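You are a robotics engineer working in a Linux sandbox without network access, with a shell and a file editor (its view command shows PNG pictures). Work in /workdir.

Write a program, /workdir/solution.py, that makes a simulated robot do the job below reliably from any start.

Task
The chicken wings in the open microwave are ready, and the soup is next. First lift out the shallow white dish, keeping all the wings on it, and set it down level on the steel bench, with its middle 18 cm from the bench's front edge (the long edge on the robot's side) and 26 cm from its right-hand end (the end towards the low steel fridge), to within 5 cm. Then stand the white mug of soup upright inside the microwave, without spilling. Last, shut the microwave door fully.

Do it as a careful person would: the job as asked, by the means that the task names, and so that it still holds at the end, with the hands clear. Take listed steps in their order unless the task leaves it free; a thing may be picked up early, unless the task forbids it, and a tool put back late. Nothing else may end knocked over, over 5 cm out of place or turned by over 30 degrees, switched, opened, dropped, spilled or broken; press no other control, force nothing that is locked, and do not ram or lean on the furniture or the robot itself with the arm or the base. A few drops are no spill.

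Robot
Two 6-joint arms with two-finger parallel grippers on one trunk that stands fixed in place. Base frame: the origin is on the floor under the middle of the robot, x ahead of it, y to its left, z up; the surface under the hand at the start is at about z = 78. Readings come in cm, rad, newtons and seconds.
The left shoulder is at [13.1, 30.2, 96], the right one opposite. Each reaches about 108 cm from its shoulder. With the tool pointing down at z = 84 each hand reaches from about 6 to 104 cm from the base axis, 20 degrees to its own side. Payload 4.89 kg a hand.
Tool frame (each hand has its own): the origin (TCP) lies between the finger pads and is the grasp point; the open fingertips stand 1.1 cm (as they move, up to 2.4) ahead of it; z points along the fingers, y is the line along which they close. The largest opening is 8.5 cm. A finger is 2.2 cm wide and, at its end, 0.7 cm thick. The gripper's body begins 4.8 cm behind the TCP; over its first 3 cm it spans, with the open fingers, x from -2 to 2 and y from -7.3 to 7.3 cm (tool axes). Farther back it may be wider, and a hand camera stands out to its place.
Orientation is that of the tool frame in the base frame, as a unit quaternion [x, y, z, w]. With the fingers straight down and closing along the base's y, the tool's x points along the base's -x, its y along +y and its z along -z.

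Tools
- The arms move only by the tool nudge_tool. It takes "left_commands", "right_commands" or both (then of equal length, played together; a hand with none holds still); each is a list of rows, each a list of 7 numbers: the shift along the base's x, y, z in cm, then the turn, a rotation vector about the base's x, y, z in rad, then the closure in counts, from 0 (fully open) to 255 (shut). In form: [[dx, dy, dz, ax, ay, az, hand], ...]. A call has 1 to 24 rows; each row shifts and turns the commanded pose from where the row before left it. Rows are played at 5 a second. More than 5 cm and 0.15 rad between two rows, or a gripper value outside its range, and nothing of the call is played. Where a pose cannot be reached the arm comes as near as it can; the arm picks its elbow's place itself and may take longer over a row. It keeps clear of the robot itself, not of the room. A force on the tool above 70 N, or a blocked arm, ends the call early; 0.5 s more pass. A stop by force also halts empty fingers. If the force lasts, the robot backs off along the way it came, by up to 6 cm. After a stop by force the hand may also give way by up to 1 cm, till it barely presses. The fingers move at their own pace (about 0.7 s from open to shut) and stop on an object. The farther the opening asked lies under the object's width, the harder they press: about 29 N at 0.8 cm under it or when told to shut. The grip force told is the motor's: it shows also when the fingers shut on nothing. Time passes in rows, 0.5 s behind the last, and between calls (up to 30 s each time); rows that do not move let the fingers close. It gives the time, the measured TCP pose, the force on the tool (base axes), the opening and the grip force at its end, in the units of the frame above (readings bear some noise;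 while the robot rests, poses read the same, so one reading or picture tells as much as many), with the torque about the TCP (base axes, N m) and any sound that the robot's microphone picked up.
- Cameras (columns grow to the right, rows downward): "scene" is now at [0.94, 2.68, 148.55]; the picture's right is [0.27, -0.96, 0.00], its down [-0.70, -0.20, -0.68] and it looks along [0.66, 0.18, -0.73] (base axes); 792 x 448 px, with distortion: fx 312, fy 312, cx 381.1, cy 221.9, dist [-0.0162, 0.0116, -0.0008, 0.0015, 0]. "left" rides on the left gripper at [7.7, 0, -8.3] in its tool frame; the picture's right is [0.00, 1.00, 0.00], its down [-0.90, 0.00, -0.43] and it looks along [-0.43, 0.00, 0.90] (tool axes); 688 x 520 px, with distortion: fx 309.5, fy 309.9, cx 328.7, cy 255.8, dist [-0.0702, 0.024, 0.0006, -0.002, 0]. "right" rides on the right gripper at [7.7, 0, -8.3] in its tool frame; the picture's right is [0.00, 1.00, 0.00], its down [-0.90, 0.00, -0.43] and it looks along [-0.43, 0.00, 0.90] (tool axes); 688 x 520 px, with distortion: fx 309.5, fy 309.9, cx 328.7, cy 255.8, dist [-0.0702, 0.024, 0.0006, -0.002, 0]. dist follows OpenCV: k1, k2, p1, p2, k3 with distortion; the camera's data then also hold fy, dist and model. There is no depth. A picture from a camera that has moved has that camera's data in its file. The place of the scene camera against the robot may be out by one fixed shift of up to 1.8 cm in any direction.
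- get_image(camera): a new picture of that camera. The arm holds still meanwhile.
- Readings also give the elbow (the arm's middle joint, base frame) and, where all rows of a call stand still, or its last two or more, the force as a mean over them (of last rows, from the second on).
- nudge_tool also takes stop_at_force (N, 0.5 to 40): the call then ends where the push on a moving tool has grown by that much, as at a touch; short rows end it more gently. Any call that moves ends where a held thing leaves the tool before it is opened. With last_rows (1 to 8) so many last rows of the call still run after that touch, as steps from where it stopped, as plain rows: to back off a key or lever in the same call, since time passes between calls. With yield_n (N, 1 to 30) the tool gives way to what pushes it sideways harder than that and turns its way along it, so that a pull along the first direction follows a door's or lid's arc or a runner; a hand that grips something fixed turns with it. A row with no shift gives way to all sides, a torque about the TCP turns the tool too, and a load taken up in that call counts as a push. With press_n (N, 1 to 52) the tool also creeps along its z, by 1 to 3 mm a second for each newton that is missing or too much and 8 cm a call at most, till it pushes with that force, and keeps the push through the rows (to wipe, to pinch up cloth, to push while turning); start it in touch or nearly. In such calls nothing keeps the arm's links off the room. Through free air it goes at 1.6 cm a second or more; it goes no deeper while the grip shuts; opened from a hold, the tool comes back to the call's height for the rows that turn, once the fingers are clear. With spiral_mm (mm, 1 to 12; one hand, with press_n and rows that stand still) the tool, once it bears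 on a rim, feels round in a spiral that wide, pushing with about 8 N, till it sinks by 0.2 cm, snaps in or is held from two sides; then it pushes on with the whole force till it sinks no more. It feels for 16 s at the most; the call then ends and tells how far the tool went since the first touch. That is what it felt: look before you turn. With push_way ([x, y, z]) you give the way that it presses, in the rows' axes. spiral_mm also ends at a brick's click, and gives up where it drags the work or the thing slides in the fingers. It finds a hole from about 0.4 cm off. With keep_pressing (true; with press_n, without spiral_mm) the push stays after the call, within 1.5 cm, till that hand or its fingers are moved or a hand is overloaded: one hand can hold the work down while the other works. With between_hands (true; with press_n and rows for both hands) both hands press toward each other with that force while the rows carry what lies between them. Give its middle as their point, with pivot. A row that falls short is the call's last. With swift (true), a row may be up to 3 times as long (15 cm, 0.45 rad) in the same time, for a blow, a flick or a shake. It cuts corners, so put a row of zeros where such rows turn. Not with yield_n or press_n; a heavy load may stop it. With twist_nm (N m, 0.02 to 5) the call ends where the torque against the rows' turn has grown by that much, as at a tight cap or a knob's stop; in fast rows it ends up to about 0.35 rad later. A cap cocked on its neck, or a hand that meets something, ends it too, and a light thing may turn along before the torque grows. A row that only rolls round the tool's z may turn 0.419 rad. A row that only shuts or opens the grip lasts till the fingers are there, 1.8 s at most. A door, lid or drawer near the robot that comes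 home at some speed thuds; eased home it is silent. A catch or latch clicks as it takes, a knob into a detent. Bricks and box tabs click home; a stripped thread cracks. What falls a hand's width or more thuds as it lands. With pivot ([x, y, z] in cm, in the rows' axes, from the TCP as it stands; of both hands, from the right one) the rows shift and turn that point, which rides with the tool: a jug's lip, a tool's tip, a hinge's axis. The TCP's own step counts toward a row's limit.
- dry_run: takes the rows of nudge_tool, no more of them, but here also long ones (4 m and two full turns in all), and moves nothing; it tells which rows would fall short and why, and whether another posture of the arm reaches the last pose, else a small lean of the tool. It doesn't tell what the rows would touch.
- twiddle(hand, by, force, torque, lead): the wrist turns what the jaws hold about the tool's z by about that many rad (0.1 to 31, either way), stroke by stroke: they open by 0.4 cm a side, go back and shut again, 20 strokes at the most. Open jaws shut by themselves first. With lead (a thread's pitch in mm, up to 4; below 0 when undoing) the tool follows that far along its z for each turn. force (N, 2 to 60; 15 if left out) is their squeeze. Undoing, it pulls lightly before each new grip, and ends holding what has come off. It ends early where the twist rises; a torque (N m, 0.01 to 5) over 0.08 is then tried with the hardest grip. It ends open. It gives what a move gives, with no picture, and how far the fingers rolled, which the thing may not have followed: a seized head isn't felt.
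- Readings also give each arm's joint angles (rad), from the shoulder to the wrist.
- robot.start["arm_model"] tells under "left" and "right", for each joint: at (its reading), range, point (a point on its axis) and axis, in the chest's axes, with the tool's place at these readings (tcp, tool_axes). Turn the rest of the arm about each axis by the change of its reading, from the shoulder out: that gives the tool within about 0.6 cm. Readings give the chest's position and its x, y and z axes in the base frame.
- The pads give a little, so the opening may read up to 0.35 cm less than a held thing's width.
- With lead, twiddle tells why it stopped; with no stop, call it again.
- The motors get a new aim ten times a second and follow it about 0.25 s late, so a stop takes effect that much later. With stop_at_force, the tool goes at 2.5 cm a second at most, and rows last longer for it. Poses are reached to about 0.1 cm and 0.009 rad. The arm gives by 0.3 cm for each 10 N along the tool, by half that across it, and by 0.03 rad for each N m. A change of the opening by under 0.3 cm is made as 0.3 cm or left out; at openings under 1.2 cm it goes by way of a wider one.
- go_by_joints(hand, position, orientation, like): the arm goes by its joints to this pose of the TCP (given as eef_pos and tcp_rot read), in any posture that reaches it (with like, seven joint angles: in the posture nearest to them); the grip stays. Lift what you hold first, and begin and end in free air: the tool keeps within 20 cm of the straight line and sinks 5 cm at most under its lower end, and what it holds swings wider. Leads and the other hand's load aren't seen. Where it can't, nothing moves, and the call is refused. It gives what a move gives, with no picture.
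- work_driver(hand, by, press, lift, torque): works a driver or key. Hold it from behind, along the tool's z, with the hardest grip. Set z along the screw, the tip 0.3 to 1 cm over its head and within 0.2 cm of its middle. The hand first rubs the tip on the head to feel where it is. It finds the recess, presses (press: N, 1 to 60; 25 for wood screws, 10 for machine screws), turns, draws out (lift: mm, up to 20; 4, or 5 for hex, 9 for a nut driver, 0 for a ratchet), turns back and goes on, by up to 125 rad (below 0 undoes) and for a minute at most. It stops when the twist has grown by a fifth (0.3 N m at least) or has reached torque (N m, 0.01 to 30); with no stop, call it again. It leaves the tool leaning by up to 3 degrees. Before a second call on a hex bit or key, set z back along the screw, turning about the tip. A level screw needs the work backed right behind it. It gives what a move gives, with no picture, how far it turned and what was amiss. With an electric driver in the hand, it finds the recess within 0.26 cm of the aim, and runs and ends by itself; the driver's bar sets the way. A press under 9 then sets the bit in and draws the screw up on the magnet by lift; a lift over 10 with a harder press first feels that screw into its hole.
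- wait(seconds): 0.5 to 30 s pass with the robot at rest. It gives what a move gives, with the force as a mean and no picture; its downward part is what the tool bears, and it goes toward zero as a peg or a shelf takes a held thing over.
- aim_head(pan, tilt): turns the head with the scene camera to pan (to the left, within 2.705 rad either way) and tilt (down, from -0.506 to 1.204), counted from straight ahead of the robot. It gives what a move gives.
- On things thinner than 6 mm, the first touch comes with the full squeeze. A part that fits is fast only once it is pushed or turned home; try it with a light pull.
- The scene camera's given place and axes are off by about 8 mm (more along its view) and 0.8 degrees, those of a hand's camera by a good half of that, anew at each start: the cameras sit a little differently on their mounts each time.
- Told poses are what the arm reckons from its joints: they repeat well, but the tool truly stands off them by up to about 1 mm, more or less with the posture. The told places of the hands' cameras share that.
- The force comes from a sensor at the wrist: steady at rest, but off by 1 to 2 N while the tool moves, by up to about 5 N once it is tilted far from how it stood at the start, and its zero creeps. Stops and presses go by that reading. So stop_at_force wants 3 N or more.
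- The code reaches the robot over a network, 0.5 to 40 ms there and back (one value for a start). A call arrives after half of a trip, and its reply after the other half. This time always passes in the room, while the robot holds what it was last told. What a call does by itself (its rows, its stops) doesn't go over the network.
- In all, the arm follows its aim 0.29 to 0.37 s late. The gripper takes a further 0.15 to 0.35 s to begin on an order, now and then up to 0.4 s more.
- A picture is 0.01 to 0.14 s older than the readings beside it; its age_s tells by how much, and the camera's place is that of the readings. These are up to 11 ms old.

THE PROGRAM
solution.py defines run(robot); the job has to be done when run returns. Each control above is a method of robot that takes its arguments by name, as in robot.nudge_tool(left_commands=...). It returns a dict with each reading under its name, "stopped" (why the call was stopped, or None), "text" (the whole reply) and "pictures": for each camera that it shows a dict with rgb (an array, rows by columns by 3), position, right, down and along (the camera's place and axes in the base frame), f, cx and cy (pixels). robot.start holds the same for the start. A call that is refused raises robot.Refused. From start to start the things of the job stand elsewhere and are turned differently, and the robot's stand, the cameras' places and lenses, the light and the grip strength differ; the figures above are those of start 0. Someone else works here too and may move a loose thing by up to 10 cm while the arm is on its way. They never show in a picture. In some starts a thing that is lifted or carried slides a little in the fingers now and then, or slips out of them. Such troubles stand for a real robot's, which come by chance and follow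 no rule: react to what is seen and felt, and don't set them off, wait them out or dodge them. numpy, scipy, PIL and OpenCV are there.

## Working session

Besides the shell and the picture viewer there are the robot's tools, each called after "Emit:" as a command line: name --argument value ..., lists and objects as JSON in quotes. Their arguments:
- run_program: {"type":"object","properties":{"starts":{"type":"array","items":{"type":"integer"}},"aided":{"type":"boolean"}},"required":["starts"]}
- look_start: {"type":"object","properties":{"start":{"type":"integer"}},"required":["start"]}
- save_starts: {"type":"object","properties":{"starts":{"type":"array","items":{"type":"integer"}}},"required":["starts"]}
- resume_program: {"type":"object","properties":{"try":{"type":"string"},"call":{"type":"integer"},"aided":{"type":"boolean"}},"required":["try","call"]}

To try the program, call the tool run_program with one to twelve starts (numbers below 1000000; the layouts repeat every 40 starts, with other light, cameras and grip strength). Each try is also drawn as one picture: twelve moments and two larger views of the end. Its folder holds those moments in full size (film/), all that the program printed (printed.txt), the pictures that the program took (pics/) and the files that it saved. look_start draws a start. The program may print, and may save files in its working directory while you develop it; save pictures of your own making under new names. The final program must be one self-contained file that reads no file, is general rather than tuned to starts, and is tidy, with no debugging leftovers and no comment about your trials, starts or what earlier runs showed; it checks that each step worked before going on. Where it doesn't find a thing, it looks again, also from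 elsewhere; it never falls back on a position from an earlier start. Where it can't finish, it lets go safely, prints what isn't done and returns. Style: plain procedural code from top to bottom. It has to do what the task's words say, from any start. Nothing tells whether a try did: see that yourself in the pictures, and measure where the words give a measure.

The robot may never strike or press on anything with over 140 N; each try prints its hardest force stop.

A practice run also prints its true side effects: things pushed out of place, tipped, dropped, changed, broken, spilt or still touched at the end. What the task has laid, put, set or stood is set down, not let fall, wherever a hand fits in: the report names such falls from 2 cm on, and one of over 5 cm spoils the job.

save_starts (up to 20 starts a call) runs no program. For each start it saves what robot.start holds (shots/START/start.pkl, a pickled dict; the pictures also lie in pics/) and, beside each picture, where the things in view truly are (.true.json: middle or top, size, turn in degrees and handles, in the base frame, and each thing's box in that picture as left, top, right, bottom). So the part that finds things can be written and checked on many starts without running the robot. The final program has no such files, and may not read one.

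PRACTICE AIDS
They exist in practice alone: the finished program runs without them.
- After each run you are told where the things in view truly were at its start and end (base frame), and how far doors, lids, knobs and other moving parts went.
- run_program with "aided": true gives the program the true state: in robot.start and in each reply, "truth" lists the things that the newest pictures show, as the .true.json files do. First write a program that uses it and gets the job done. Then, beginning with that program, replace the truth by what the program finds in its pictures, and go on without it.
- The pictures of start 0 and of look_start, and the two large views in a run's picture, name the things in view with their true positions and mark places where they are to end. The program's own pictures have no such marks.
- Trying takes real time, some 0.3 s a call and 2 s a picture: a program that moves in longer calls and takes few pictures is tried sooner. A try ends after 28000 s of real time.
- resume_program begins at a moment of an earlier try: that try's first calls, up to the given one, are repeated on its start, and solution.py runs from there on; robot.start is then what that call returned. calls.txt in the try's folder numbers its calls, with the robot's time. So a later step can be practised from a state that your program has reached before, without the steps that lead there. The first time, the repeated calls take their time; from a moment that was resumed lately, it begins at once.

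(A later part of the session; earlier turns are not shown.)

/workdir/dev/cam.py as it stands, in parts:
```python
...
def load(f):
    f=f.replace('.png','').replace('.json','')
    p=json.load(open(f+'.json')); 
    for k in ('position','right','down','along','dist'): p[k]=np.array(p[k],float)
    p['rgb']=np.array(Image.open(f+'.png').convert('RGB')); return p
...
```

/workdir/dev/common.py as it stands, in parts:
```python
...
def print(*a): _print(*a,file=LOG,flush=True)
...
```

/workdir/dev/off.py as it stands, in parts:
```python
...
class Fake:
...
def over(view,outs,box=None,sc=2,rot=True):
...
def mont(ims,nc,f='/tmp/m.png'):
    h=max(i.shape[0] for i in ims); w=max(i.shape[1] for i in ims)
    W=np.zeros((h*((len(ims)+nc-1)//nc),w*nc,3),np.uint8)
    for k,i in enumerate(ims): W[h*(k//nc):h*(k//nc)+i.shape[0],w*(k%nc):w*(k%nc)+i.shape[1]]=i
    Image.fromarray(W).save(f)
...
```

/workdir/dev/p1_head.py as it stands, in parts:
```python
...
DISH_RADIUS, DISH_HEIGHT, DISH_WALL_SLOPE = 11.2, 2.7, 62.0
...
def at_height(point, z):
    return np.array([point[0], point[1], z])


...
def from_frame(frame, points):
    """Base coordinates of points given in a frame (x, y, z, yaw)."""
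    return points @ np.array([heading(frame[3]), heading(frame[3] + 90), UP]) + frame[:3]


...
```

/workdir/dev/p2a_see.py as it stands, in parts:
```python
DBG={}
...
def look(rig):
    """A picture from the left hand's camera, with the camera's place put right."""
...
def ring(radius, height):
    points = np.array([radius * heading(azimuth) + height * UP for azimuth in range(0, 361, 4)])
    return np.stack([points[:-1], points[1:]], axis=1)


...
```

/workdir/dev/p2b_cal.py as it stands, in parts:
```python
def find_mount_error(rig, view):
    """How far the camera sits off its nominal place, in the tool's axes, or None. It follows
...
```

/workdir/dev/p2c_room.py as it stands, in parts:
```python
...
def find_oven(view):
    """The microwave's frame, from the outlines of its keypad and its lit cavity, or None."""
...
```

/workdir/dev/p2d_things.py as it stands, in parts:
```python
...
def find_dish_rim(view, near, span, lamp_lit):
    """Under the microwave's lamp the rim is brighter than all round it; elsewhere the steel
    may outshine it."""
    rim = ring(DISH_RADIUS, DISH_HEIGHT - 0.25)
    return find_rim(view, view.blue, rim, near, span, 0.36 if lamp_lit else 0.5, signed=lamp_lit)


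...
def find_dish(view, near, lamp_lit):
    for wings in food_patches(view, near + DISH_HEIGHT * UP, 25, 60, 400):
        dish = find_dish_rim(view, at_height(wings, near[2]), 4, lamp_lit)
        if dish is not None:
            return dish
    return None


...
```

```bash
cd /workdir; cat dev/p3_steps.py
```

```text
# ------------------------------------------------------------------ the dish

def drag_dish_out(rig, oven, dish, gap):
    """Pinch the dish's wall and slide it till it overhangs the microwave's floor, with the gap
    between the wings towards the hand. Returns the floor's height as felt, or None."""
    clear_of_door = np.clip(16 + 2 * into_frame(oven, dish)[1], 12, 28)
    aim = (oven[3] + clear_of_door, DISH_WALL_SLOPE, 90)
    pinch = 0.9 * UP - 10.05 * heading(aim[0]) - 2.4 * pointing(aim)
    move(rig, dish + pinch - 5 * pointing(aim), aim, 1.7)
    if find_dish_rim(look(rig), dish, 0.4, lamp_lit=True) is None:
        return None
    touched = feel(rig, dish + pinch + 1.5 * pointing(aim), 7)
    floor = tcp(rig)[2] - 2.85
    pinched = touched and abs(floor - dish[2]) < 1.2 and 0.15 < set_fingers(rig, 0) < 0.9
    if pinched:
        aim = (oven[3] + np.clip(clear_of_door + oven[3] + 15 - gap, 7, 37), *aim[1:])
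        front = at_height(from_frame(oven, [5.2, -2.5, 0]), floor)
        move(rig, front - 10.9 * heading(aim[0]) + 3.05 * UP, aim, step=0.8)
    set_fingers(rig, 1.7)
    move(rig, tcp(rig) - 5 * pointing(aim))
    return floor if pinched else None


def clamp_dish(rig, dish, azimuth):
    """With the hand level, put one finger under the dish and one on its rim, and lift it."""
    grasp = dish + DISH_HEIGHT / 2 * UP - 9.3 * heading(azimuth)
    outside = grasp + 0.2 * UP - 6 * heading(azimuth)
    move(rig, outside, (azimuth, 0, -90), 4.4)
    if not feel(rig, grasp + 0.2 * UP, 7, 0.4):
        move(rig, grasp)
        rig.empty = lift_force(rig)
        if abs(set_fingers(rig, DISH_HEIGHT - 0.45) - DISH_HEIGHT) < 0.25:
            lifted = glide(rig, grasp + 3 * UP, step=0.6)
            level = abs(rig.now["left_gripper_width"] - DISH_HEIGHT) < 0.2
            if lifted and level and lift_force(rig) - rig.empty > 4.5:
                rig.taken_at = grasp, rig.aim
                return True
            move(rig, grasp, step=0.6)
        set_fingers(rig, 4.4)
    move(rig, outside, step=1.0)
    return False


def lay_dish_down(rig):
    """The gripper is too deep to reach the bench level, so the dish's far edge lands first.
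    Then the lower finger lets the near edge down. The dish would ride along on a fingertip that
    is drawn straight out, so the hand swings aside and the finger's flank sheds the rim."""
    azimuth = rig.aim[0]
    move(rig, at_height(tcp(rig), BENCH_Z + 7), (azimuth, 13, -90), step=1.5)
    feel(rig, at_height(tcp(rig), BENCH_Z + 5.3), 5, 0.25)
    corner = tcp(rig) + tool_turn(rig.aim).apply([1, DISH_HEIGHT / 2, finger_reach(DISH_HEIGHT)])
    rig.taken_at = None
    # For the lower fingertip's corner: way back and height; then swing, pitch and opening.
    stages = [(0, corner[2] - BENCH_Z, 0, 13, DISH_HEIGHT), (0, 1.6, 0, 18, 7),
              (0.3, 1.2, 0, 28, OPEN), (0.9, 0.7, 15, 46, OPEN), (3.2, 0.6, 60, 53, OPEN)]
    for first, last, count in zip(stages, stages[1:], (13, 5, 9, 20)):
        path = []
        for back, height, swing, pitch, opening in np.linspace(first, last, count)[1:]:
            aim = (azimuth + swing, pitch, -90)
            tip = at_height(corner, BENCH_Z + height) - back * heading(azimuth)
            to_tip = tool_turn(aim).apply([1, opening / 2, finger_reach(opening)])
            path.append((tip - to_tip, aim, opening))
        if play(rig, path):
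            raise Unfinished("the hand was stopped while it let the dish down")
    move(rig, tcp(rig) - 2.5 * heading(azimuth), step=0.8)
    move(rig, tcp(rig) + 18 * UP, (azimuth, 46, -90))


def take_dish_out(rig, oven, goal):
    floor = None
    for _ in range(8):
        dish, gap = look_at_dish_in_oven(rig, oven)
        if floor is None or not 3 < into_frame(oven, dish)[0] < 6.2:
            floor = drag_dish_out(rig, oven, dish, gap)
            if floor and rig.spot is None and apart(look_for_mug(rig, oven), goal) < 22:
                stage_mug(rig, oven)
            continue
        dish = at_height(dish, floor)
        azimuth = np.clip(gap, oven[3] + 12, oven[3] + 22)
        flip_wrist(rig, oven)
        move(rig, from_frame(oven, [-30, -14, 15]), (oven[3] + 10, 0, -90))
        move(rig, dish + 14 * UP - 23 * heading(azimuth), (azimuth, 0, -90), OPEN)
        still_there = find_dish_rim(look(rig), dish, 0.8, lamp_lit=False) is not None
        if still_there and clamp_dish(rig, dish, azimuth):
            carry_dish(rig, oven, goal)
            return
        move(rig, from_frame(oven, [-30, -14, 15]), (oven[3] + 10, 0, -90))
        flip_wrist(rig, oven)
    raise Unfinished("found no firm hold on the dish")


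def carry_dish(rig, oven, goal):
    azimuth = bearing(goal - rig.shoulder) + 35.5
    over_goal = at_height(goal, tcp(rig)[2]) - 8.8 * heading(azimuth)
    glide(rig, over_goal, (azimuth, 4, -90), step=4.3, bend=3.5 * heading(oven[3] + 110))
    if lift_force(rig) - rig.empty < 2:
        rig.taken_at = None
        raise Unfinished("the dish slipped out of the fingers")
    if apart(tcp(rig), over_goal) > 4:
        raise Unfinished("the dish could not be brought over its place")
    lay_dish_down(rig)
    flip_wrist(rig, oven)


def settle_dish(rig, goal):
    """Look at the dish on the bench, and push it to its place if it stands off."""
    above = poses_at([*goal, 0], ([2, 0, 30], (0, 90, 0)), ([8, 8, 36], (0, 90, 0)))
    for _ in range(3):
        dish = look_for(rig, "the dish on the bench", above,
                        lambda view: find_dish(view, goal, lamp_lit=False))
        if apart(dish, goal) < 3:
            return
        way = bearing(goal - dish)
        start = dish - (DISH_RADIUS + 3) * heading(way) + 3.4 * UP
        move(rig, start + 12 * UP, (wrap(2 * way + 180) / 2, 90, 0), 0)
        if not feel(rig, start, 7, 0.5):
            feel(rig, goal - (DISH_RADIUS + 0.7) * heading(way) + 3.4 * UP, 12)
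        move(rig, tcp(rig) - heading(way) + 12 * UP)
    raise Unfinished("the dish is not at its place")


# ------------------------------------------------------------------ the mug

def mug_hangs(rig):
    """The fingers are on the mug and bear its weight."""
    return (abs(rig.now["left_gripper_width"] - 2 * MUG_RADIUS) < 0.5
            and lift_force(rig) - rig.empty > 2.5)


def grasp_mug(rig, grasp, aim):
    """Lower the open fingers round the mug, shut them and lift. True if the mug came along."""
    move(rig, grasp + 6.5 * UP, aim, OPEN)
    if not feel(rig, grasp, 7, 0.5):
        rig.empty = lift_force(rig)
        if abs(set_fingers(rig, 0) - 2 * MUG_RADIUS) < 0.5:
            rig.taken_at = grasp, aim
            return carry_mug(rig, grasp + 2.2 * UP, step=0.8)
        set_fingers(rig, OPEN)
    move(rig, at_height(tcp(rig), BENCH_Z + 20), step=2)
    return False


def carry_mug(rig, place, aim=None, step=2.2):
    """Carry the mug low over the bench. If it has slipped down, leave it there: False."""
    if glide(rig, place, aim, step=step) and mug_hangs(rig):
        return True
    stand_mug(rig, BENCH_Z + 5)
    move(rig, at_height(tcp(rig), BENCH_Z + 20), step=2)
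    return False


def stand_mug(rig, lowest):
    """Lower the mug till it stands, with the TCP no lower than given, and let go."""
    if rig.now["left_gripper_width"] > MUG_RADIUS:
        if not feel(rig, at_height(tcp(rig), lowest), 7):
            raise Unfinished("felt nothing under the mug")
    set_fingers(rig, OPEN)
    rig.taken_at = None


def stage_mug(rig, oven, mug=None):
    """Take the mug from above and stand it before the microwave, its handle pointing in."""
    if rig.spot is None:
        poses = poses_at(oven, ([-38, -12, 16], (0, 80, 0)), ([-44, -18, 20], (10, 75, 0)))
        rig.spot = look_for(rig, "a free spot before the microwave", poses,
                            lambda view: find_free_spot(view, oven))
    for _ in range(6):
        mug, handle, aim = look_at_mug_from_above(rig, oven, mug)
        if not grasp_mug(rig, mug + 6.5 * UP, aim):
            continue
        turned = (oven[3] + 17 - wrap(handle - aim[0]), 90, 0)
        start, end = into_frame(oven, np.array([tcp(rig), at_height(rig.spot, tcp(rig)[2])]))
        corner = np.array([max(start[0], -58), end[1], end[2]])
        legs = np.linspace(corner, end, 2 + int(abs(end[0] - corner[0]) / 12))
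        if all(carry_mug(rig, from_frame(oven, leg), turned) for leg in legs):
            stand_mug(rig, BENCH_Z + 5)
            move(rig, at_height(tcp(rig), BENCH_Z + 20), step=2)
            return
        mug = tcp(rig)
    raise Unfinished("found no firm hold on the mug")


def put_mug_in(rig, oven):
    aim = (oven[3] + 17, 30, 0)
    inside = from_frame(oven, [9.5, -2.5, 0])
    for attempt in range(5):
        if attempt or rig.spot is None:
            stage_mug(rig, oven)
        move(rig, rig.spot + 19 * UP, (aim[0], 60, 0), OPEN)
        mug = find_mug(look(rig), rig.spot, 10)
        if mug is None or apart(mug, rig.spot) > 2:
            continue
        if not grasp_mug(rig, mug + 6.8 * UP - 0.3 * heading(aim[0]), aim):
            continue
        for back, height in ((28, 11.5), (0, 9.3)):
            move(rig, inside + height * UP - back * heading(oven[3] + 12), step=2.6)
            if rig.now["left_gripper_width"] < MUG_RADIUS:
                rig.taken_at = None
                raise Unfinished("the mug slipped out of the fingers")
        stand_mug(rig, inside[2] + 5.8)
        move(rig, tcp(rig) - 9 * heading(aim[0]), step=1.2)
        move(rig, from_frame(oven, [-14, -8, 18]))
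        look_for(rig, "the mug upright in the microwave", into_cavity(oven),
                 lambda view: find_mug_rim(view, inside))
        return
    raise Unfinished("found no firm hold on the mug")


# ------------------------------------------------------------------ the door

def door_pose(oven, angle, clearance):
    """The pose with the shut fingertips just off the door's outer face, above its handle."""
    aim = (oven[3] - 0.55 * angle, 45, 0)
    tips = from_frame(door_frame(oven, angle), [DOOR_FACE - clearance, -35, 25.7])
    return tips - 2.4 * pointing(aim), aim, 0


def shut_door(rig, oven):
    poses = poses_at(oven, ([-46, -6, 20], (28, 28, 0)), ([-50, -12, 26], (20, 30, 0)))
    angle = look_for(rig, "the door", poses, lambda view: find_door_angle(view, oven))
    place, aim, _ = door_pose(oven, angle, 6)
    move(rig, from_frame(oven, [-48, -8, 40]), (oven[3], 60, 0), 0)
    move(rig, place + 14 * UP, aim)
    move(rig, place)
    move(rig, *door_pose(oven, angle, 0.3), step=1.0)
    rig.clicked = False
    arc = [door_pose(oven, a, 0.3) for a in np.append(np.arange(angle, 6, -2.0), 6)]
    for k in range(0, len(arc), 24):
        if play(rig, arc[k:k + 24]):
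            raise Unfinished("the door is blocked")
    shut = door_pose(oven, 0, 0)[0]
    for force in (20, 30):
        touched = feel(rig, shut + 2 * heading(oven[3]), force, 0.2)
        home = rig.clicked or (touched and (shut - tcp(rig)) @ heading(oven[3]) < 1.2)
        if home:
            break
    move(rig, tcp(rig) - 15 * heading(oven[3]))
    if not home:
        raise Unfinished("the door did not come home")


# ------------------------------------------------------------------ the job

def let_go(rig):
    """Put back whatever is held where it was taken, and draw the hand away."""
    if rig.taken_at is not None:
        place, aim = rig.taken_at
        height = max(tcp(rig)[2], place[2] + 2.2)
        move(rig, at_height(tcp(rig), height), step=2)
        move(rig, at_height(place, height), aim, step=2)
        feel(rig, place, 7)
        set_fingers(rig, OPEN)
    glide(rig, tcp(rig) - 8 * pointing(rig.aim), step=1.0)


def run(robot):
    shoulder = np.add(robot.start["chest position"], robot.start["arm_model"]["left"]["point"][0])
    rig = SimpleNamespace(
        robot=robot, shoulder=shoulder,
        now=robot.start,                # the latest readings
        aim=(0, 90, 0), opening=OPEN,   # what the hand was last told
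        mount=np.zeros(3),              # the hand camera's shift from its nominal place
        taken_at=None,                  # the pose at which the thing in the hand was taken
        empty=0.0,                      # the lifting force read with an empty hand
        spot=None,                      # where the mug waits before the microwave
        clicked=False)                  # whether a latch was heard
    to_do = ["set the dish on the bench", "stand the mug in the microwave", "shut the door"]
    try:
        park_right_arm(rig)
        oven, goal = survey(rig)
        take_dish_out(rig, oven, goal)
        settle_dish(rig, goal)
        to_do.pop(0)
        put_mug_in(rig, oven)
        to_do.pop(0)
        shut_door(rig, oven)
        print("Done: the dish is on the bench, the mug is in the microwave, the door is shut.")
    except (Unfinished, robot.Refused) as trouble:
        print(f"Stopped: {trouble}. Not done: {', '.join(to_do)}.")
        try:
            let_go(rig)
        except (Unfinished, robot.Refused) as trouble:
            print(f"Could not let go properly: {trouble}.")
```

```bash
cd /workdir; ls runs/027_start200/pics; cat dev/p2d_things.py; cat dev/p2e_looks.py
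```

```text
000_left.json
000_left.png
000_right.json
000_right.png
000_scene.json
000_scene.png
004_left.json
004_left.png
006_left.json
006_left.png
008_left.json
008_left.png
011_left.json
011_left.png
014_left.json
014_left.png
016_left.json
016_left.png
027_left.json
027_left.png
030_left.json
030_left.png
032_left.json
032_left.png
035_left.json
035_left.png
039_left.json
039_left.png
056_left.json
056_left.png
066_left.json
066_left.png
076_left.json
076_left.png
085_left.json
085_left.png
094_left.json
094_left.png
103_left.json
103_left.png
112_left.json
112_left.png
121_left.json
121_left.png
129_left.json
129_left.png
138_left.json
138_left.png
146_left.json
146_left.png
154_left.json
154_left.png
162_left.json
162_left.png
170_left.json
170_left.png


def level_grid(middle, half, cell):
    """Points that cover a level square."""
    steps = np.arange(-half, half + cell / 2, cell)
    return middle + np.stack(np.meshgrid(steps, steps, [0], indexing="ij"), axis=-1)[:, :, 0]


def food_at(view, points):
    """Where the red-brown of the sauce or the soup shows."""
    return sample(view.red / view.green, project(view, points)) > 1.5


def food_patches(view, near, span, least, most):
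    """The middles of the patches of food with an area between two limits, nearest first."""
    grid = level_grid(near, span, 0.3)
    food = cv2.morphologyEx(np.uint8(food_at(view, grid)), cv2.MORPH_OPEN, np.ones((3, 3)))
    count, labels = cv2.connectedComponents(cv2.dilate(food, np.ones((9, 9))))
    patches = [grid[(labels == k) & (food > 0)] for k in range(1, count)]
    return sorted((patch.mean(axis=0) for patch in patches if least < len(patch) * 0.09 < most),
                  key=lambda middle: apart(middle, near))


def find_rim(view, image, rim, near, span, least, signed=True):
    """The foot of a round thing that stands within span of a place, from its rim, or None."""
    grid = level_grid(near, span, 0.2).reshape(-1, 3)
    steps = step_across(image, *in_picture(view, grid[:, None, None] + rim))
    votes = np.tanh((steps if signed else abs(steps)) / 0.04).mean(axis=1)
    guess = grid[votes.argmax()]
    foot, share = fit_outline(view, [(rim, image)], np.add, guess, (4, 3, 2), signed)
    DBG.update(share=share, vote=votes.max(), foot=foot)
    return foot if share > least and abs(foot[2] - near[2]) < 1.5 else None


def find_dish_rim(view, near, span, lamp_lit):
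    """Under the microwave's lamp the rim is brighter than all round it; elsewhere the steel
    may outshine it."""
    rim = ring(DISH_RADIUS, DISH_HEIGHT - 0.25)
    return find_rim(view, view.blue, rim, near, span, 0.36 if lamp_lit else 0.5, signed=lamp_lit)


def find_mug_rim(view, near):
    """The inner edge of the rim shows best, against the dark inside."""
    return find_rim(view, -view.green, ring(MUG_RADIUS - 0.34, MUG_HEIGHT), near, 4, 0.7)


def find_dish(view, near, lamp_lit):
    for wings in food_patches(view, near + DISH_HEIGHT * UP, 25, 60, 400):
        dish = find_dish_rim(view, at_height(wings, near[2]), 4, lamp_lit)
        if dish is not None:
            return dish
    return None


def find_mug(view, near, span):
    for soup in food_patches(view, near + 6.5 * UP, span, 3, 60):
        mug = find_mug_rim(view, at_height(soup, near[2]))
        if mug is not None:
            return mug
    return None


def find_gap(view, dish, wished):
    """The azimuth, near the wished one, along which a finger comes over the rim and meets the
    least of the wings."""
    azimuths = wished + np.arange(-30.0, 31.0)
    under_finger = level_grid(np.array([-8.0, 0, 2.3]), 2.4, 0.2).reshape(-1, 3)
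    weight = np.exp(-(under_finger[:, 1] / 1.6) ** 2)
    met = [np.average(food_at(view, from_frame([*dish, azimuth], under_finger)), weights=weight)
           for azimuth in azimuths]
    DBG['met']=np.array(met)
    return azimuths[np.argmin(met + 0.001 * abs(azimuths - wished))]


def find_handle(view, mug):
    """The azimuth at which both sides of the mug's handle show from above, or None."""
    bow = np.array([(4.8, 0, 8.1), (5.8, 0, 8.2), (6.8, 0, 7.5), (7.1, 0, 6.8)])
    sides = np.array([strokes(*(bow + [0, y, 0]), spacing=0.2) for y in (-0.6, 0.6)])
    middle, normal = in_picture(view, np.array([from_frame([*mug, azimuth], sides)
                                                for azimuth in range(360)]))
    across = abs(step_across(view.light, middle, normal))
    along = abs(step_across(view.light, middle, normal[..., ::-1] * [1, -1]))
    plain = np.tanh(np.maximum(across - 2 * along, 0) / 0.05).mean(axis=2)
    votes = np.sqrt(plain.prod(axis=1))
    rivals = votes[abs(wrap(np.arange(360) - votes.argmax())) > 30]
    DBG.update(hv=votes)
    return votes.argmax() if votes.max() > max(0.15, 1.5 * rivals.max()) else None


def find_free_spot(view, oven):
    """A piece of bare steel before the microwave, as near as may be to its middle, or None."""
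    smooth = [cv2.GaussianBlur(np.log(shade), (0, 0), 1.5) for shade in (view.red, view.blue)]
    sharp = np.max([abs(cv2.Laplacian(shade, -1, ksize=5)) for shade in smooth], axis=0)
    square = level_grid(np.zeros(3), 6, 0.25)
    disc = square[np.linalg.norm(square, axis=-1) < 6]
    wished = at_height(from_frame(oven, [-26.7, -10, 0]), BENCH_Z)
    DBG['sharp']=sharp
    for spot in sorted(level_grid(wished, 4, 2).reshape(-1, 3), key=lambda s: apart(s, wished)):
        if np.mean(sample(sharp, project(view, spot + disc)) < 1.1) > 0.99:
            return spot
    return None


# ------------------------------------------------------------------ looking

def look_for(rig, what, poses, finder):
    """Look from one pose after the other till the finder returns something."""
    for place, aim in poses:
        if not glide(rig, place, aim, OPEN) and rig.now["stopped"]:
            raise Unfinished(rig.now["stopped"])
        found = finder(look(rig))
        if found is not None:
            return found
    raise Unfinished(f"could not see {what}")


def poses_at(frame, *poses):
    return [(from_frame(frame, place), (frame[3] + aim[0], *aim[1:])) for place, aim in poses]


def over_bench(oven):
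    return poses_at(oven, ([-62, -19, 23], (0, 90, 0)), ([-57, -8, 28], (0, 90, 0)),
                    ([-60, -30, 28], (20, 85, 0)))


def into_cavity(oven):
    return poses_at(oven, ([-12, -6, 15], (12, 62, 90)), ([-14, -11, 17], (15, 55, 90)),
                    ([-11, -7, 18], (22, 66, 90)))


def survey(rig):
    """Returns the microwave's frame and the dish's place on the bench."""
    ahead = poses_at([*rig.shoulder, 0], ([48, -15, 19], (10, 12, 0)),
                     ([48, -5, 24], (20, 20, 0)), ([48, -30, 19], (-15, 12, 0)))
    oven = look_for(rig, "the microwave", ahead, find_oven)
    before = poses_at(oven, ([-42, -14, 19], (10, 12, 0)), ([-46, -18, 22], (12, 5, 0)),
                      ([-40, -10, 24], (0, 10, 0)))
    rig.mount = look_for(rig, "the fingertips", before, lambda view: find_mount_error(rig, view))
    oven = look_for(rig, "the microwave", before, find_oven)
    bench = look_for(rig, "the bench's corner", over_bench(oven), find_bench)
    return oven, from_frame(bench, [GOAL_FROM_FRONT, GOAL_FROM_END, 0])


def look_at_dish_in_oven(rig, oven):
    """Returns the dish's foot and the azimuth along which a finger passes between the wings."""
    def finder(view):
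        dish = find_dish(view, from_frame(oven, [10, 0, 0]), lamp_lit=True)
        return None if dish is None else (dish, find_gap(view, dish, oven[3] + 15))

    return look_for(rig, "the dish in the microwave", into_cavity(oven), finder)


def look_for_mug(rig, oven):
    middle = at_height(from_frame(oven, [-52, -3, 0]), BENCH_Z)
    return look_for(rig, "the mug", over_bench(oven), lambda view: find_mug(view, middle, 32))


def look_at_mug_from_above(rig, oven, mug):
    """Returns the mug's foot, the azimuth of its handle and an aim for a grasp beside it.
    From straight above, the handle stands out as a bar that points away from the mug's middle."""
    for swing in (-90, -60, -110, -75, -45, -90):
        guess = look_for_mug(rig, oven) if mug is None else at_height(mug, BENCH_Z)
        aim = (arm_plane(rig, guess) + swing, 90, 0)
        move(rig, at_height(guess, BENCH_Z + 26) + 6 * heading(aim[0]), aim, OPEN)
        view = look(rig)
        mug = find_mug(view, at_height(guess, BENCH_Z), 16)
        handle = None if mug is None or apart(mug, guess) > 2.5 else find_handle(view, mug)
        if handle is None:
            continue
        plane = arm_plane(rig, mug)
        aim = (plane + np.clip(wrap(handle - plane), -160, 160), 90, 0)
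        move(rig, mug + 16 * UP, aim)
        guess, mug = mug, find_mug(look(rig), mug, 16)
        if mug is not None and apart(mug, guess) < 1:
            return mug, handle, aim
    raise Unfinished("could not make out the mug and its handle")
```

```bash
cd /workdir; cat dev/p1_head.py; cat dev/p2a_see.py; cat dev/p2b_cal.py
```

```text
"""Wings out of the microwave and onto the bench, soup in, door shut.

Lengths are in cm, angles in degrees. The left arm does the work. Its tool is aimed by
(azimuth, pitch, roll): pitch 0 is level and 90 straight down; at roll 0 the hand camera is
under the fingers, at 90 on their left and at -90 on their right.
"""
from types import SimpleNamespace

import cv2
import numpy as np
from scipy.ndimage import map_coordinates
from scipy.optimize import least_squares
from scipy.spatial.transform import Rotation

UP = np.array([0.0, 0.0, 1.0])
BENCH_Z = 78.0
GOAL_FROM_FRONT, GOAL_FROM_END = 18.0, 26.0
OPEN = 8.5

# Sizes of the things. The microwave's frame stands at the middle of the front edge of its
# floor, with x into the cavity, y to the left and z up.
DISH_RADIUS, DISH_HEIGHT, DISH_WALL_SLOPE = 11.2, 2.7, 62.0
MUG_RADIUS, MUG_HEIGHT = 3.9, 9.5
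CAVITY_Y = (-18.4, 17.9)
PANEL_X, PANEL_Y, PANEL_Z = -2.6, (-32.5, -24.6), (-0.5, 26.5)
HINGE, DOOR_FACE, DOOR_WIDTH, DOOR_Z = (-1.6, 20.05), -1.5, 43.0, (-4.9, 30.3)


class Unfinished(Exception):
    """A step failed for good."""


# ------------------------------------------------------------------ geometry

def heading(azimuth):
    return np.array([np.cos(np.radians(azimuth)), np.sin(np.radians(azimuth)), 0.0])


def bearing(vector):
    return np.degrees(np.arctan2(vector[1], vector[0]))


def wrap(angle):
    return (angle + 180) % 360 - 180


def at_height(point, z):
    return np.array([point[0], point[1], z])


def apart(a, b):
    return np.hypot(a[0] - b[0], a[1] - b[1])


def from_frame(frame, points):
    """Base coordinates of points given in a frame (x, y, z, yaw)."""
    return points @ np.array([heading(frame[3]), heading(frame[3] + 90), UP]) + frame[:3]


def into_frame(frame, points):
    return from_frame([0, 0, 0, -frame[3]], points - frame[:3])


def tool_turn(aim):
    return Rotation.from_euler("ZYZ", [aim[0], 90 + aim[1], aim[2]], degrees=True)


def pointing(aim):
    return tool_turn(aim).apply(UP)


def finger_reach(opening):
    """How far the fingertips stand ahead of the TCP: they swing on links 5.7 cm long."""
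    return np.sqrt(5.7 ** 2 - (opening / 2 - 0.55) ** 2) - 3.27


# ------------------------------------------------------------------ moving

def tcp(rig):
    return np.array(rig.now["left_eef_pos"])


def attitude(rig):
    return Rotation.from_quat(rig.now["left_tcp_rot"])


def lift_force(rig):
    return -rig.now["left_ft_force"][2]


def play(rig, path, **guard):
    """Run through (place, aim, opening) poses, one a row. Returns why it stopped, or None."""
    place, turn, rows = tcp(rig), attitude(rig), []
    for next_place, aim, opening in path:
        next_turn = tool_turn(aim)
        change = [*(next_place - place), *(next_turn * turn.inv()).as_rotvec()]
        rows.append([*map(float, change), round(255 * (1 - opening / OPEN))])
        place, turn = next_place, next_turn
    rig.now = rig.robot.nudge_tool(left_commands=rows, **guard)
    rig.clicked |= "click" in str(rig.now.get("heard"))
    _, rig.aim, rig.opening = path[-1]
    if rig.now["stopped"]:
        rig.aim = min((aim for _, aim, _ in path),
                      key=lambda aim: (tool_turn(aim) * attitude(rig).inv()).magnitude())
    return rig.now["stopped"]


def glide(rig, place, aim=None, opening=None, step=4.0, bend=0.0):
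    """Go to a pose with a soft start and stop, by about step cm a row at most, on a line whose
    middle is shifted by bend. True if it got there."""
    start, start_aim = tcp(rig), np.array(rig.aim, float)
    swing = np.zeros(3) if aim is None else np.array(aim) - start_aim
    opening = rig.opening if opening is None else opening
    rows = 1.5 * max(np.linalg.norm(place - start) / step,
                     (np.linalg.norm(swing[:2]) + abs(swing[2])) / min(8.0, 4 * step), 1.0)
    legs = int(np.ceil(rows / 24))
    share = np.linspace(0, 1, int(np.ceil(rows / legs)) + 1)[1:]
    for leg in range(legs):
        path = [(start + s * (place - start + 4 * (1 - s) * bend), start_aim + s * swing, opening)
                for s in (leg + share ** 2 * (3 - 2 * share)) / legs]
        if play(rig, path):
            return False
    return np.linalg.norm(tcp(rig) - place) < 1.0


def move(rig, *pose, **manner):
    if not glide(rig, *pose, **manner):
        raise Unfinished(rig.now["stopped"] or "a pose is out of the arm's reach")


def feel(rig, place, force, step=0.3):
    """Creep along a line to a place. True if something was touched on the way."""
    start = tcp(rig)
    count = max(1, int(np.ceil(np.linalg.norm(place - start) / step)))
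    path = [(start + (place - start) * (k + 1) / count, rig.aim, rig.opening)
            for k in range(count)]
    return any(play(rig, path[k:k + 24], stop_at_force=force) for k in range(0, count, 24))


def set_fingers(rig, opening):
    """Open or shut the fingers where they are, and return the width they come to."""
    rig.opening = opening
    row = [0, 0, 0, 0, 0, 0, round(255 * (1 - opening / OPEN))]
    rig.now = rig.robot.nudge_tool(left_commands=[row] * 4)
    return rig.now["left_gripper_width"]


def arm_plane(rig, wrist):
    """Azimuth of the upright plane in which the arm folds, 13.4 cm to the left of its wrist."""
    aside = np.arcsin(min(1.0, 13.4 / apart(wrist, rig.shoulder)))
    return bearing(wrist - rig.shoulder) + np.degrees(aside)


def flip_wrist(rig, oven):
    """Change between the two postures of the wrist, in the free air to the right of the door.
    In the flipped one its joints lie above a level tool instead of hanging under it."""
    wrist = from_frame(oven, [-50, -22, 22])
    side = np.sign(rig.now["left_joint angles"][5])
    before, after = [(arm_plane(rig, wrist) - 90, 25 * s, 0) for s in (side, -side)]
    move(rig, wrist + 24.2 * pointing(before), before)
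    joints = list(rig.now["left_joint angles"])
    joints[5] *= -1
    rig.now = rig.robot.go_by_joints(hand="left", like=joints,
                                     position=(wrist + 24.2 * pointing(after)).tolist(),
                                     orientation=tool_turn(after).as_quat().tolist())
    if rig.now["stopped"] or rig.now["left_joint angles"][5] * side > 0:
        raise Unfinished("the wrist did not flip")
    rig.aim = after


def park_right_arm(rig):
    shift = np.array([42.0, -45.0, 125.0]) - rig.now["right_eef_pos"]
    count = int(np.linalg.norm(shift) / 4) + 1
    row = [*(shift / count).tolist(), 0, 0, 0, 0]
    rig.now = rig.robot.nudge_tool(right_commands=[row] * count)
    if rig.now["stopped"]:
        raise Unfinished("the right arm could not get out of the way")


DBG={}
# ------------------------------------------------------------------ seeing

def look(rig):
    """A picture from the left hand's camera, with the camera's place put right."""
    view = SimpleNamespace(**rig.robot.get_image(camera="left")["pictures"]["left"])
    view.position = view.position + attitude(rig).apply(rig.mount)
    view.axes = np.array([view.right, view.down, view.along])
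    colour = cv2.GaussianBlur(np.float32(view.rgb), (0, 0), 0.8) / 255 + 0.03
    view.light = colour.mean(axis=2)
    cast = np.median(colour / view.light[..., None], axis=(0, 1))
    view.red, view.green, view.blue = np.moveaxis(colour / cast, 2, 0)
    return view


def project(view, points):
    x, y, z = np.moveaxis((points - view.position) @ view.axes.T, -1, 0)
    x, y = x / np.maximum(z, 0.1), y / np.maximum(z, 0.1)
    k1, k2, p1, p2, k3 = view.dist
    r2 = x * x + y * y
    radial = 1 + r2 * (k1 + r2 * (k2 + r2 * k3))
    x, y = (x * radial + 2 * p1 * x * y + p2 * (r2 + 2 * x * x),
            y * radial + 2 * p2 * x * y + p1 * (r2 + 2 * y * y))
    return np.stack([view.f * x + view.cx, view.fy * y + view.cy], axis=-1)


def sight_lines(view, pixels):
    lens = np.array([[view.f, 0, view.cx], [0, view.fy, view.cy], [0, 0, 1]])
    flat = cv2.undistortPoints(np.float64(pixels).reshape(-1, 1, 2), lens, np.float64(view.dist))
    return cv2.convertPointsToHomogeneous(flat)[:, 0] @ view.axes


def sample(image, pixels):
    """The image between its pixels; NaN outside it."""
    return map_coordinates(image, [pixels[..., 1], pixels[..., 0]], order=1, cval=np.nan)


def strokes(*corners, spacing=0.5):
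    """A line through the corners as short strokes: an array of (start, end) pairs."""
    runs = [np.linspace(a, b, 2 + int(np.linalg.norm(np.subtract(b, a)) / spacing))
            for a, b in zip(corners, corners[1:])]
    return np.concatenate([np.stack([run[:-1], run[1:]], axis=1) for run in runs])


def ring(radius, height):
    points = np.array([radius * heading(azimuth) + height * UP for azimuth in range(0, 361, 4)])
    return np.stack([points[:-1], points[1:]], axis=1)


def in_picture(view, outline):
    """The middles of an outline's strokes in the picture, and the normals to their left."""
    start, end = np.moveaxis(project(view, outline), -2, 0)
    normal = (end - start)[..., ::-1] * [1, -1]
    return (start + end) / 2, normal / (np.linalg.norm(normal, axis=-1, keepdims=True) + 1e-9)


def step_across(image, middle, normal):
    """By how much the image is higher on the normal's side."""
    return np.nan_to_num(sample(image, middle + normal) - sample(image, middle - normal))


def fit_outline(view, parts, place, guess, reaches, signed=True):
    """Move outlines till they lie on edges. Parts are (outline, image) pairs, the image being
    higher to the outline's left; place(values, points) puts them in the room. Returns the
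    values and the share of the strokes that met an edge."""
    outline = np.concatenate([part for part, _ in parts])

    def misses(values):
        middle = in_picture(view, place(values, outline.reshape(-1, 3)).reshape(-1, 2, 3))[0]
        return np.sum((middle - edge) * normal, axis=1)[clear]

    for reach in reaches:
        offsets = np.arange(-reach, reach + 0.1, 0.2)[:, None, None]
        middle, normal = in_picture(view, place(guess, outline.reshape(-1, 3)).reshape(-1, 2, 3))
        cuts = np.cumsum([len(part) for part, _ in parts])[:-1]
        steps = np.hstack([step_across(image, m + offsets * n, n) for (_, image), m, n
                           in zip(parts, np.split(middle, cuts), np.split(normal, cuts))])
        steps = steps if signed else abs(steps)
        best = steps.argmax(axis=0)
        edge = middle + offsets[best, 0] * normal
        clear = (steps.max(axis=0) > 0.012) & (best > 0) & (best < len(offsets) - 1)
        if clear.mean() < 0.2:
            return guess, 0.0
        guess = least_squares(misses, guess, loss="cauchy", f_scale=reach / 4).x
    return guess, np.sum(abs(misses(guess)) < 1) / len(outline)


def find_mount_error(rig, view):
    """How far the camera sits off its nominal place, in the tool's axes, or None. It follows
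    from where the dark tips of the open fingers show against the wall."""
    edges = np.array([[(0.93, 4.36, 1.03), (0.93, 4.9, 1.03)],
                      [(-0.8, 4.26, 1.1), (0.8, 4.26, 1.1)],
                      [(-1.1, 4.26, -2.2), (-1.1, 4.26, 0.7)]])
    finger = np.concatenate([strokes(*edge, spacing=0.08) for edge in edges])
    fingers = np.concatenate([finger, finger[:, ::-1] * [1, -1, 1]])
    error, share = fit_outline(
        view, [(fingers, view.light)],
        lambda error, points: tcp(rig) + attitude(rig).apply(points - error),
        np.zeros(3), (30, 15, 7, 3, 2))
    DBG.update(share=share)
    return error if share > 0.55 else None
```

```bash
cd /workdir; python3 -c "
from PIL import Image
import sys
ims=[Image.open(f'runs/027_start200/pics/{n}_left.png') for n in ('056','066','076','085')]
w,h=ims[0].size
m=Image.new('RGB',(2*w,2*h))
for k,i in enumerate(ims): m.paste(i,((k%2)*w,(k//2)*h))
m.save('/tmp/m.png')
"; cat runs/027_start200/pics/066_left.json; cat dev/off.py; cat dev/build.sh; cat dev/final.sh; cat runs/027_start204/calls.txt | awk '{printf "%s:%s ", $1, $4}'
```

```text
{"position": [74.69, 22.38, 109.04], "right": [0.0006, -0.0057, -1.0], "down": [-0.5988, 0.8009, -0.005], "along": [0.8009, 0.5988, -0.0029], "f": 309.5, "cx": 328.7, "cy": 255.8, "fy": 309.9, "dist": [-0.0702, 0.024, 0.0006, -0.002, 0], "model": "radial", "age_s": 0.067}# offline harness
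import pickle,glob,sys,re,numpy as np,cv2
from PIL import Image
src=open('/workdir/dev/p1_head.py').read().replace('from scipy.optimize','from scipy.ndimage import map_coordinates\nfrom scipy.optimize',1) if 'map_coordinates' not in open('/workdir/dev/p1_head.py').read() else open('/workdir/dev/p1_head.py').read()
exec(src)
for f in sorted(glob.glob('/workdir/dev/p2*.py')): exec(compile(open(f).read(),f,'exec'))
class Fake:
    def __init__(s,d): s.d=d
    def get_image(s,camera): return {'pictures':{camera:s.d}}
def rigof(f,mount=None):
    d=pickle.load(open(f,'rb'))
    # the tool's attitude from the camera's axes (the quaternion is rounded)
    return SimpleNamespace(robot=Fake(d),now={'left_eef_pos':d['tcp'],'left_tcp_rot':d['quat'],'left_gripper_width':d['width']},mount=np.zeros(3) if mount is None else mount,truth=d.get('truth'),opening=OPEN,shoulder=np.array([13.1,30.2,96]))
def over(view,outs,box=None,sc=2,rot=True):
    im=cv2.resize(view.rgb,None,fx=sc,fy=sc,interpolation=cv2.INTER_CUBIC)
    for X,col in outs:
        X=np.array(X,float); X=X.mean(1) if X.ndim==3 else X
        for u in (project(view,X)+.5)*sc-.5:
            if np.abs(u).max()<1e4: cv2.circle(im,(int(round(u[0])),int(round(u[1]))),1 if sc>2 else 0,col,-1) if sc>2 else cv2.rectangle(im,(int(round(u[0])),int(round(u[1]))),(int(round(u[0]))+1,int(round(u[1]))+1),col,-1)
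    if box is not None:
        box=[int(b*sc) for b in box]; im=np.pad(im,((600,600),(600,600),(0,0)))[box[1]+600:box[3]+600,box[0]+600:box[2]+600]
    return im[::-1,::-1] if rot else im
def mont(ims,nc,f='/tmp/m.png'):
    h=max(i.shape[0] for i in ims); w=max(i.shape[1] for i in ims)
    W=np.zeros((h*((len(ims)+nc-1)//nc),w*nc,3),np.uint8)
    for k,i in enumerate(ims): W[h*(k//nc):h*(k//nc)+i.shape[0],w*(k%nc):w*(k%nc)+i.shape[1]]=i
    Image.fromarray(W).save(f)
RUNS=sorted(glob.glob('/workdir/runs/011_*')+glob.glob('/workdir/runs/013_*'))
def pk(run,name): return sorted(glob.glob(f'{run}/*_{name}.pkl'))
def tmug(T):
    m=T['mug']; return at_height(np.array(m['centre'])-1.9*heading(m['yaw']),m['centre'][2]-4.7),m['yaw']
def toven(T): return np.array([98.7,T['prep bench']['top'][1]-8.95,95.3,0])
np.set_printoptions(precision=2,suppress=True,linewidth=170)
_M={}
def mount(run):
    if run not in _M:
        rig=rigof(pk(run,'oven')[0]); _M[run]=find_mount_error(rig,look(rig))
    return _M[run]
def tdish(T): return np.array(T['wing dish']['centre'])-1.4*UP
#!/bin/bash
cd /workdir; { cat dev/p1_head.py; echo; cat dev/p2[a-e]_*.py; echo; cat dev/p3_steps.py dev/logger.py; } > solution.py; python3 -m py_compile solution.py && echo built
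#!/bin/bash
cd /workdir; { cat dev/p1_head.py; echo; echo; cat dev/p2[a-e]_*.py; echo; echo; cat dev/p3_steps.py; } | grep -v DBG | python3 -c "
import sys,re
s=re.sub(r'\n{4,}','\n\n\n',sys.stdin.read()).rstrip()+'\n'; open('solution.py','w').write(s)"; python3 -m py_compile solution.py && echo built final; awk 'length>100{print FILENAME": "FNR": "length}' solution.py; python3 -m pyflakes solution.py 2>&1 | head
1:nudge_tool 2:nudge_tool 3:get_image 4:nudge_tool 5:get_image 6:nudge_tool 7:get_image 8:nudge_tool 9:get_image 10:nudge_tool 11:get_image 12:nudge_tool 13:get_image 14:nudge_tool 15:nudge_tool 16:nudge_tool 17:nudge_tool 18:nudge_tool 19:nudge_tool 20:nudge_tool 21:get_image 22:nudge_tool 23:get_image 24:nudge_tool 25:nudge_tool 26:go_by_joints 27:nudge_tool 28:nudge_tool 29:nudge_tool 30:get_image 31:nudge_tool 32:nudge_tool 33:nudge_tool 34:nudge_tool 35:nudge_tool 36:nudge_tool 37:nudge_tool 38:nudge_tool 39:nudge_tool 40:nudge_tool 41:nudge_tool 42:go_by_joints 43:nudge_tool 44:nudge_tool 45:get_image 46:nudge_tool 47:nudge_tool 48:go_by_joints 49:nudge_tool 50:nudge_tool 51:nudge_tool 52:get_image 53:nudge_tool 54:nudge_tool 55:nudge_tool 56:nudge_tool 57:nudge_tool 58:nudge_tool 59:nudge_tool 60:nudge_tool 61:nudge_tool 62:nudge_tool 63:nudge_tool 64:nudge_tool 65:nudge_tool 66:nudge_tool 67:nudge_tool 68:nudge_tool 69:go_by_joints 70:nudge_tool 71:get_image 72:nudge_tool 73:get_image 74:nudge_tool 75:get_image 76:nudge_tool 77:get_image 78:nudge_tool 79:nudge_tool 80:get_image 81:nudge_tool 82:get_image 83:nudge_tool 84:get_image 85:nudge_tool 86:get_image 87:nudge_tool 88:nudge_tool 89:nudge_tool 90:nudge_tool 91:nudge_tool 92:nudge_tool 93:nudge_tool 94:nudge_tool 95:nudge_tool 96:nudge_tool 97:nudge_tool 98:nudge_tool 99:get_image 100:nudge_tool 101:nudge_tool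 102:nudge_tool 103:nudge_tool 104:nudge_tool 105:nudge_tool 106:nudge_tool 107:nudge_tool 108:get_image 109:nudge_tool 110:get_image 111:nudge_tool 112:get_image 113:nudge_tool 114:nudge_tool 115:nudge_tool 116:nudge_tool 117:nudge_tool 118:nudge_tool 119:nudge_tool 120:nudge_tool 121:nudge_tool 122:nudge_tool 123:get_image 124:nudge_tool 125:nudge_tool 126:nudge_tool 127:nudge_tool 128:nudge_tool 129:nudge_tool 130:nudge_tool 131:nudge_tool 132:get_image 133:nudge_tool 134:get_image 135:nudge_tool 136:get_image 137:nudge_tool 138:nudge_tool 139:nudge_tool 140:nudge_tool 141:nudge_tool 142:nudge_tool 143:nudge_tool 144:nudge_tool 145:nudge_tool 146:nudge_tool 147:get_image 148:nudge_tool 149:nudge_tool 150:nudge_tool 151:nudge_tool 152:nudge_tool 153:nudge_tool 154:nudge_tool 155:nudge_tool 156:nudge_tool 157:nudge_tool 158:nudge_tool 159:get_image 160:nudge_tool 161:get_image 162:nudge_tool 163:nudge_tool 164:nudge_tool 165:nudge_tool 166:nudge_tool 167:nudge_tool 168:nudge_tool 169:nudge_tool 
```

View /tmp/m.png

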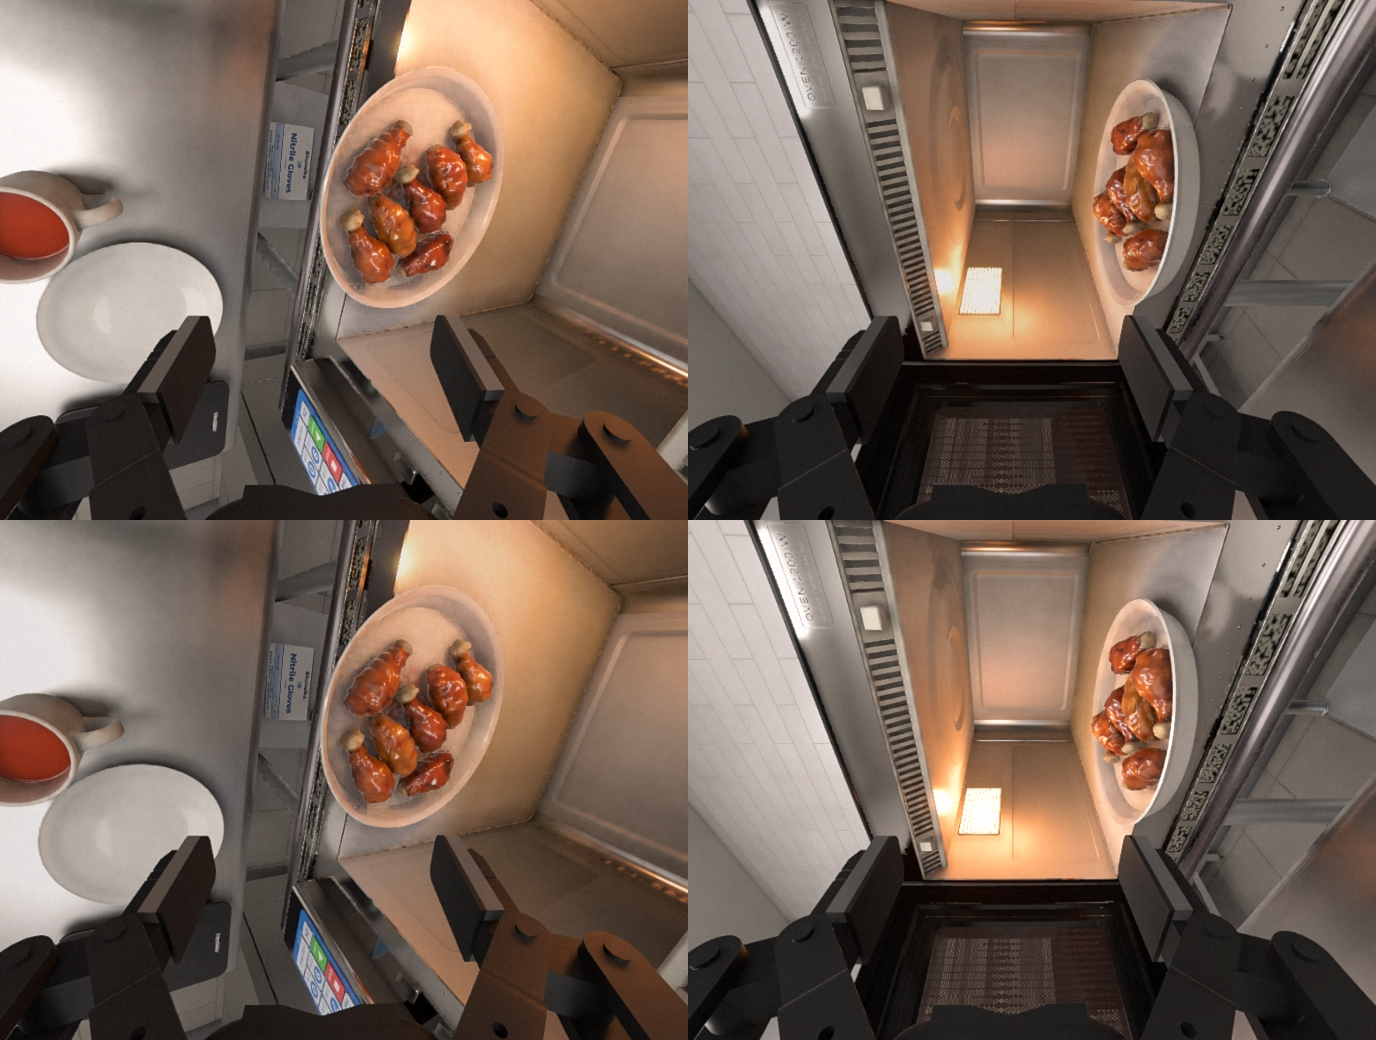

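```bash
cd /workdir; cat > dev/offp.py <<'EOF'
# offline harness for pics/*.png + json of an unaided run
exec(open('/workdir/dev/off.py').read())
import json
def viewof(png,mount=None):
    d=json.load(open(png.replace('.png','.json'))); d['rgb']=np.array(Image.open(png).convert('RGB'))
    for k in ('position','right','down','along'): d[k]=np.array(d[k],float)
    # tool attitude from the camera axes
    C=np.array([[0,1,0],[-0.9,0,-0.43],[-0.43,0,0.9]]); C=C/np.linalg.norm(C,axis=1,keepdims=True)
    R=Rotation.align_vectors(np.array([d['right'],d['down'],d['along']]),C)[0]
    t=d['position']-R.apply([7.7,0,-8.3])
    rig=SimpleNamespace(robot=Fake(d),now={'left_eef_pos':t,'left_tcp_rot':R.as_quat()},mount=np.zeros(3) if mount is None else mount)
    return rig,look(rig)
EOF
cat > /tmp/t.py <<'EOF'
exec(open('/workdir/dev/offp.py').read())
run='/workdir/runs/027_start200/pics/'
rig,v=viewof(run+'006_left.png'); m=find_mount_error(rig,v); print('mount',m,DBG['share'])
rig,v=viewof(run+'008_left.png',m); oven=find_oven(v); print('oven',oven)
for a,b in (('056','066'),('076','085'),('094','103')):
    rig,v=viewof(run+a+'_left.png',m); dish=find_dish(v,from_frame(oven,[10,0,0]),True); print(a,dish,DBG['share'])
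    rig,v=viewof(run+b+'_left.png',m)
    r=find_dish_rim(v,at_height(dish,95.3),0.8,False); print(b,r,DBG['share'],DBG['vote'],DBG['foot'])
    r2=find_dish_rim(v,at_height(dish,95.3),0.8,True); print(b,'lit',r2,DBG['share'],DBG['vote'],DBG['foot'])
ims=[over(v,[(dish+ring(DISH_RADIUS,DISH_HEIGHT-0.25),(0,255,0))],box=(370,50,550,330),sc=4,rot=False)]
mont(ims,1)
EOF
python3 /tmp/t.py
```

```text
mount [0.09 0.22 0.05] 0.9230769230769231
oven [98.81 38.61 95.25 -0.73]
056 [103.84  36.17  94.74] 0.9222222222222223
066 [103.51  36.67  95.66] 0.7555555555555555 0.8957407 [103.51  36.67  95.66]
066 lit [102.72  36.36  95.86] 0.6444444444444445 0.579213 [102.72  36.36  95.86]
076 [103.85  36.16  94.76] 0.8777777777777778
085 [103.58  36.67  95.66] 0.7333333333333333 0.9017907 [103.58  36.67  95.66]
085 lit [102.97  36.33  95.82] 0.5777777777777777 0.57465774 [102.97  36.33  95.82]
094 [103.85  36.18  94.73] 0.8777777777777778
103 [103.58  36.69  95.65] 0.7444444444444445 0.8964876 [103.58  36.69  95.65]
103 lit [102.7   36.36  95.88] 0.6444444444444445 0.58367515 [102.7   36.36  95.88]
```

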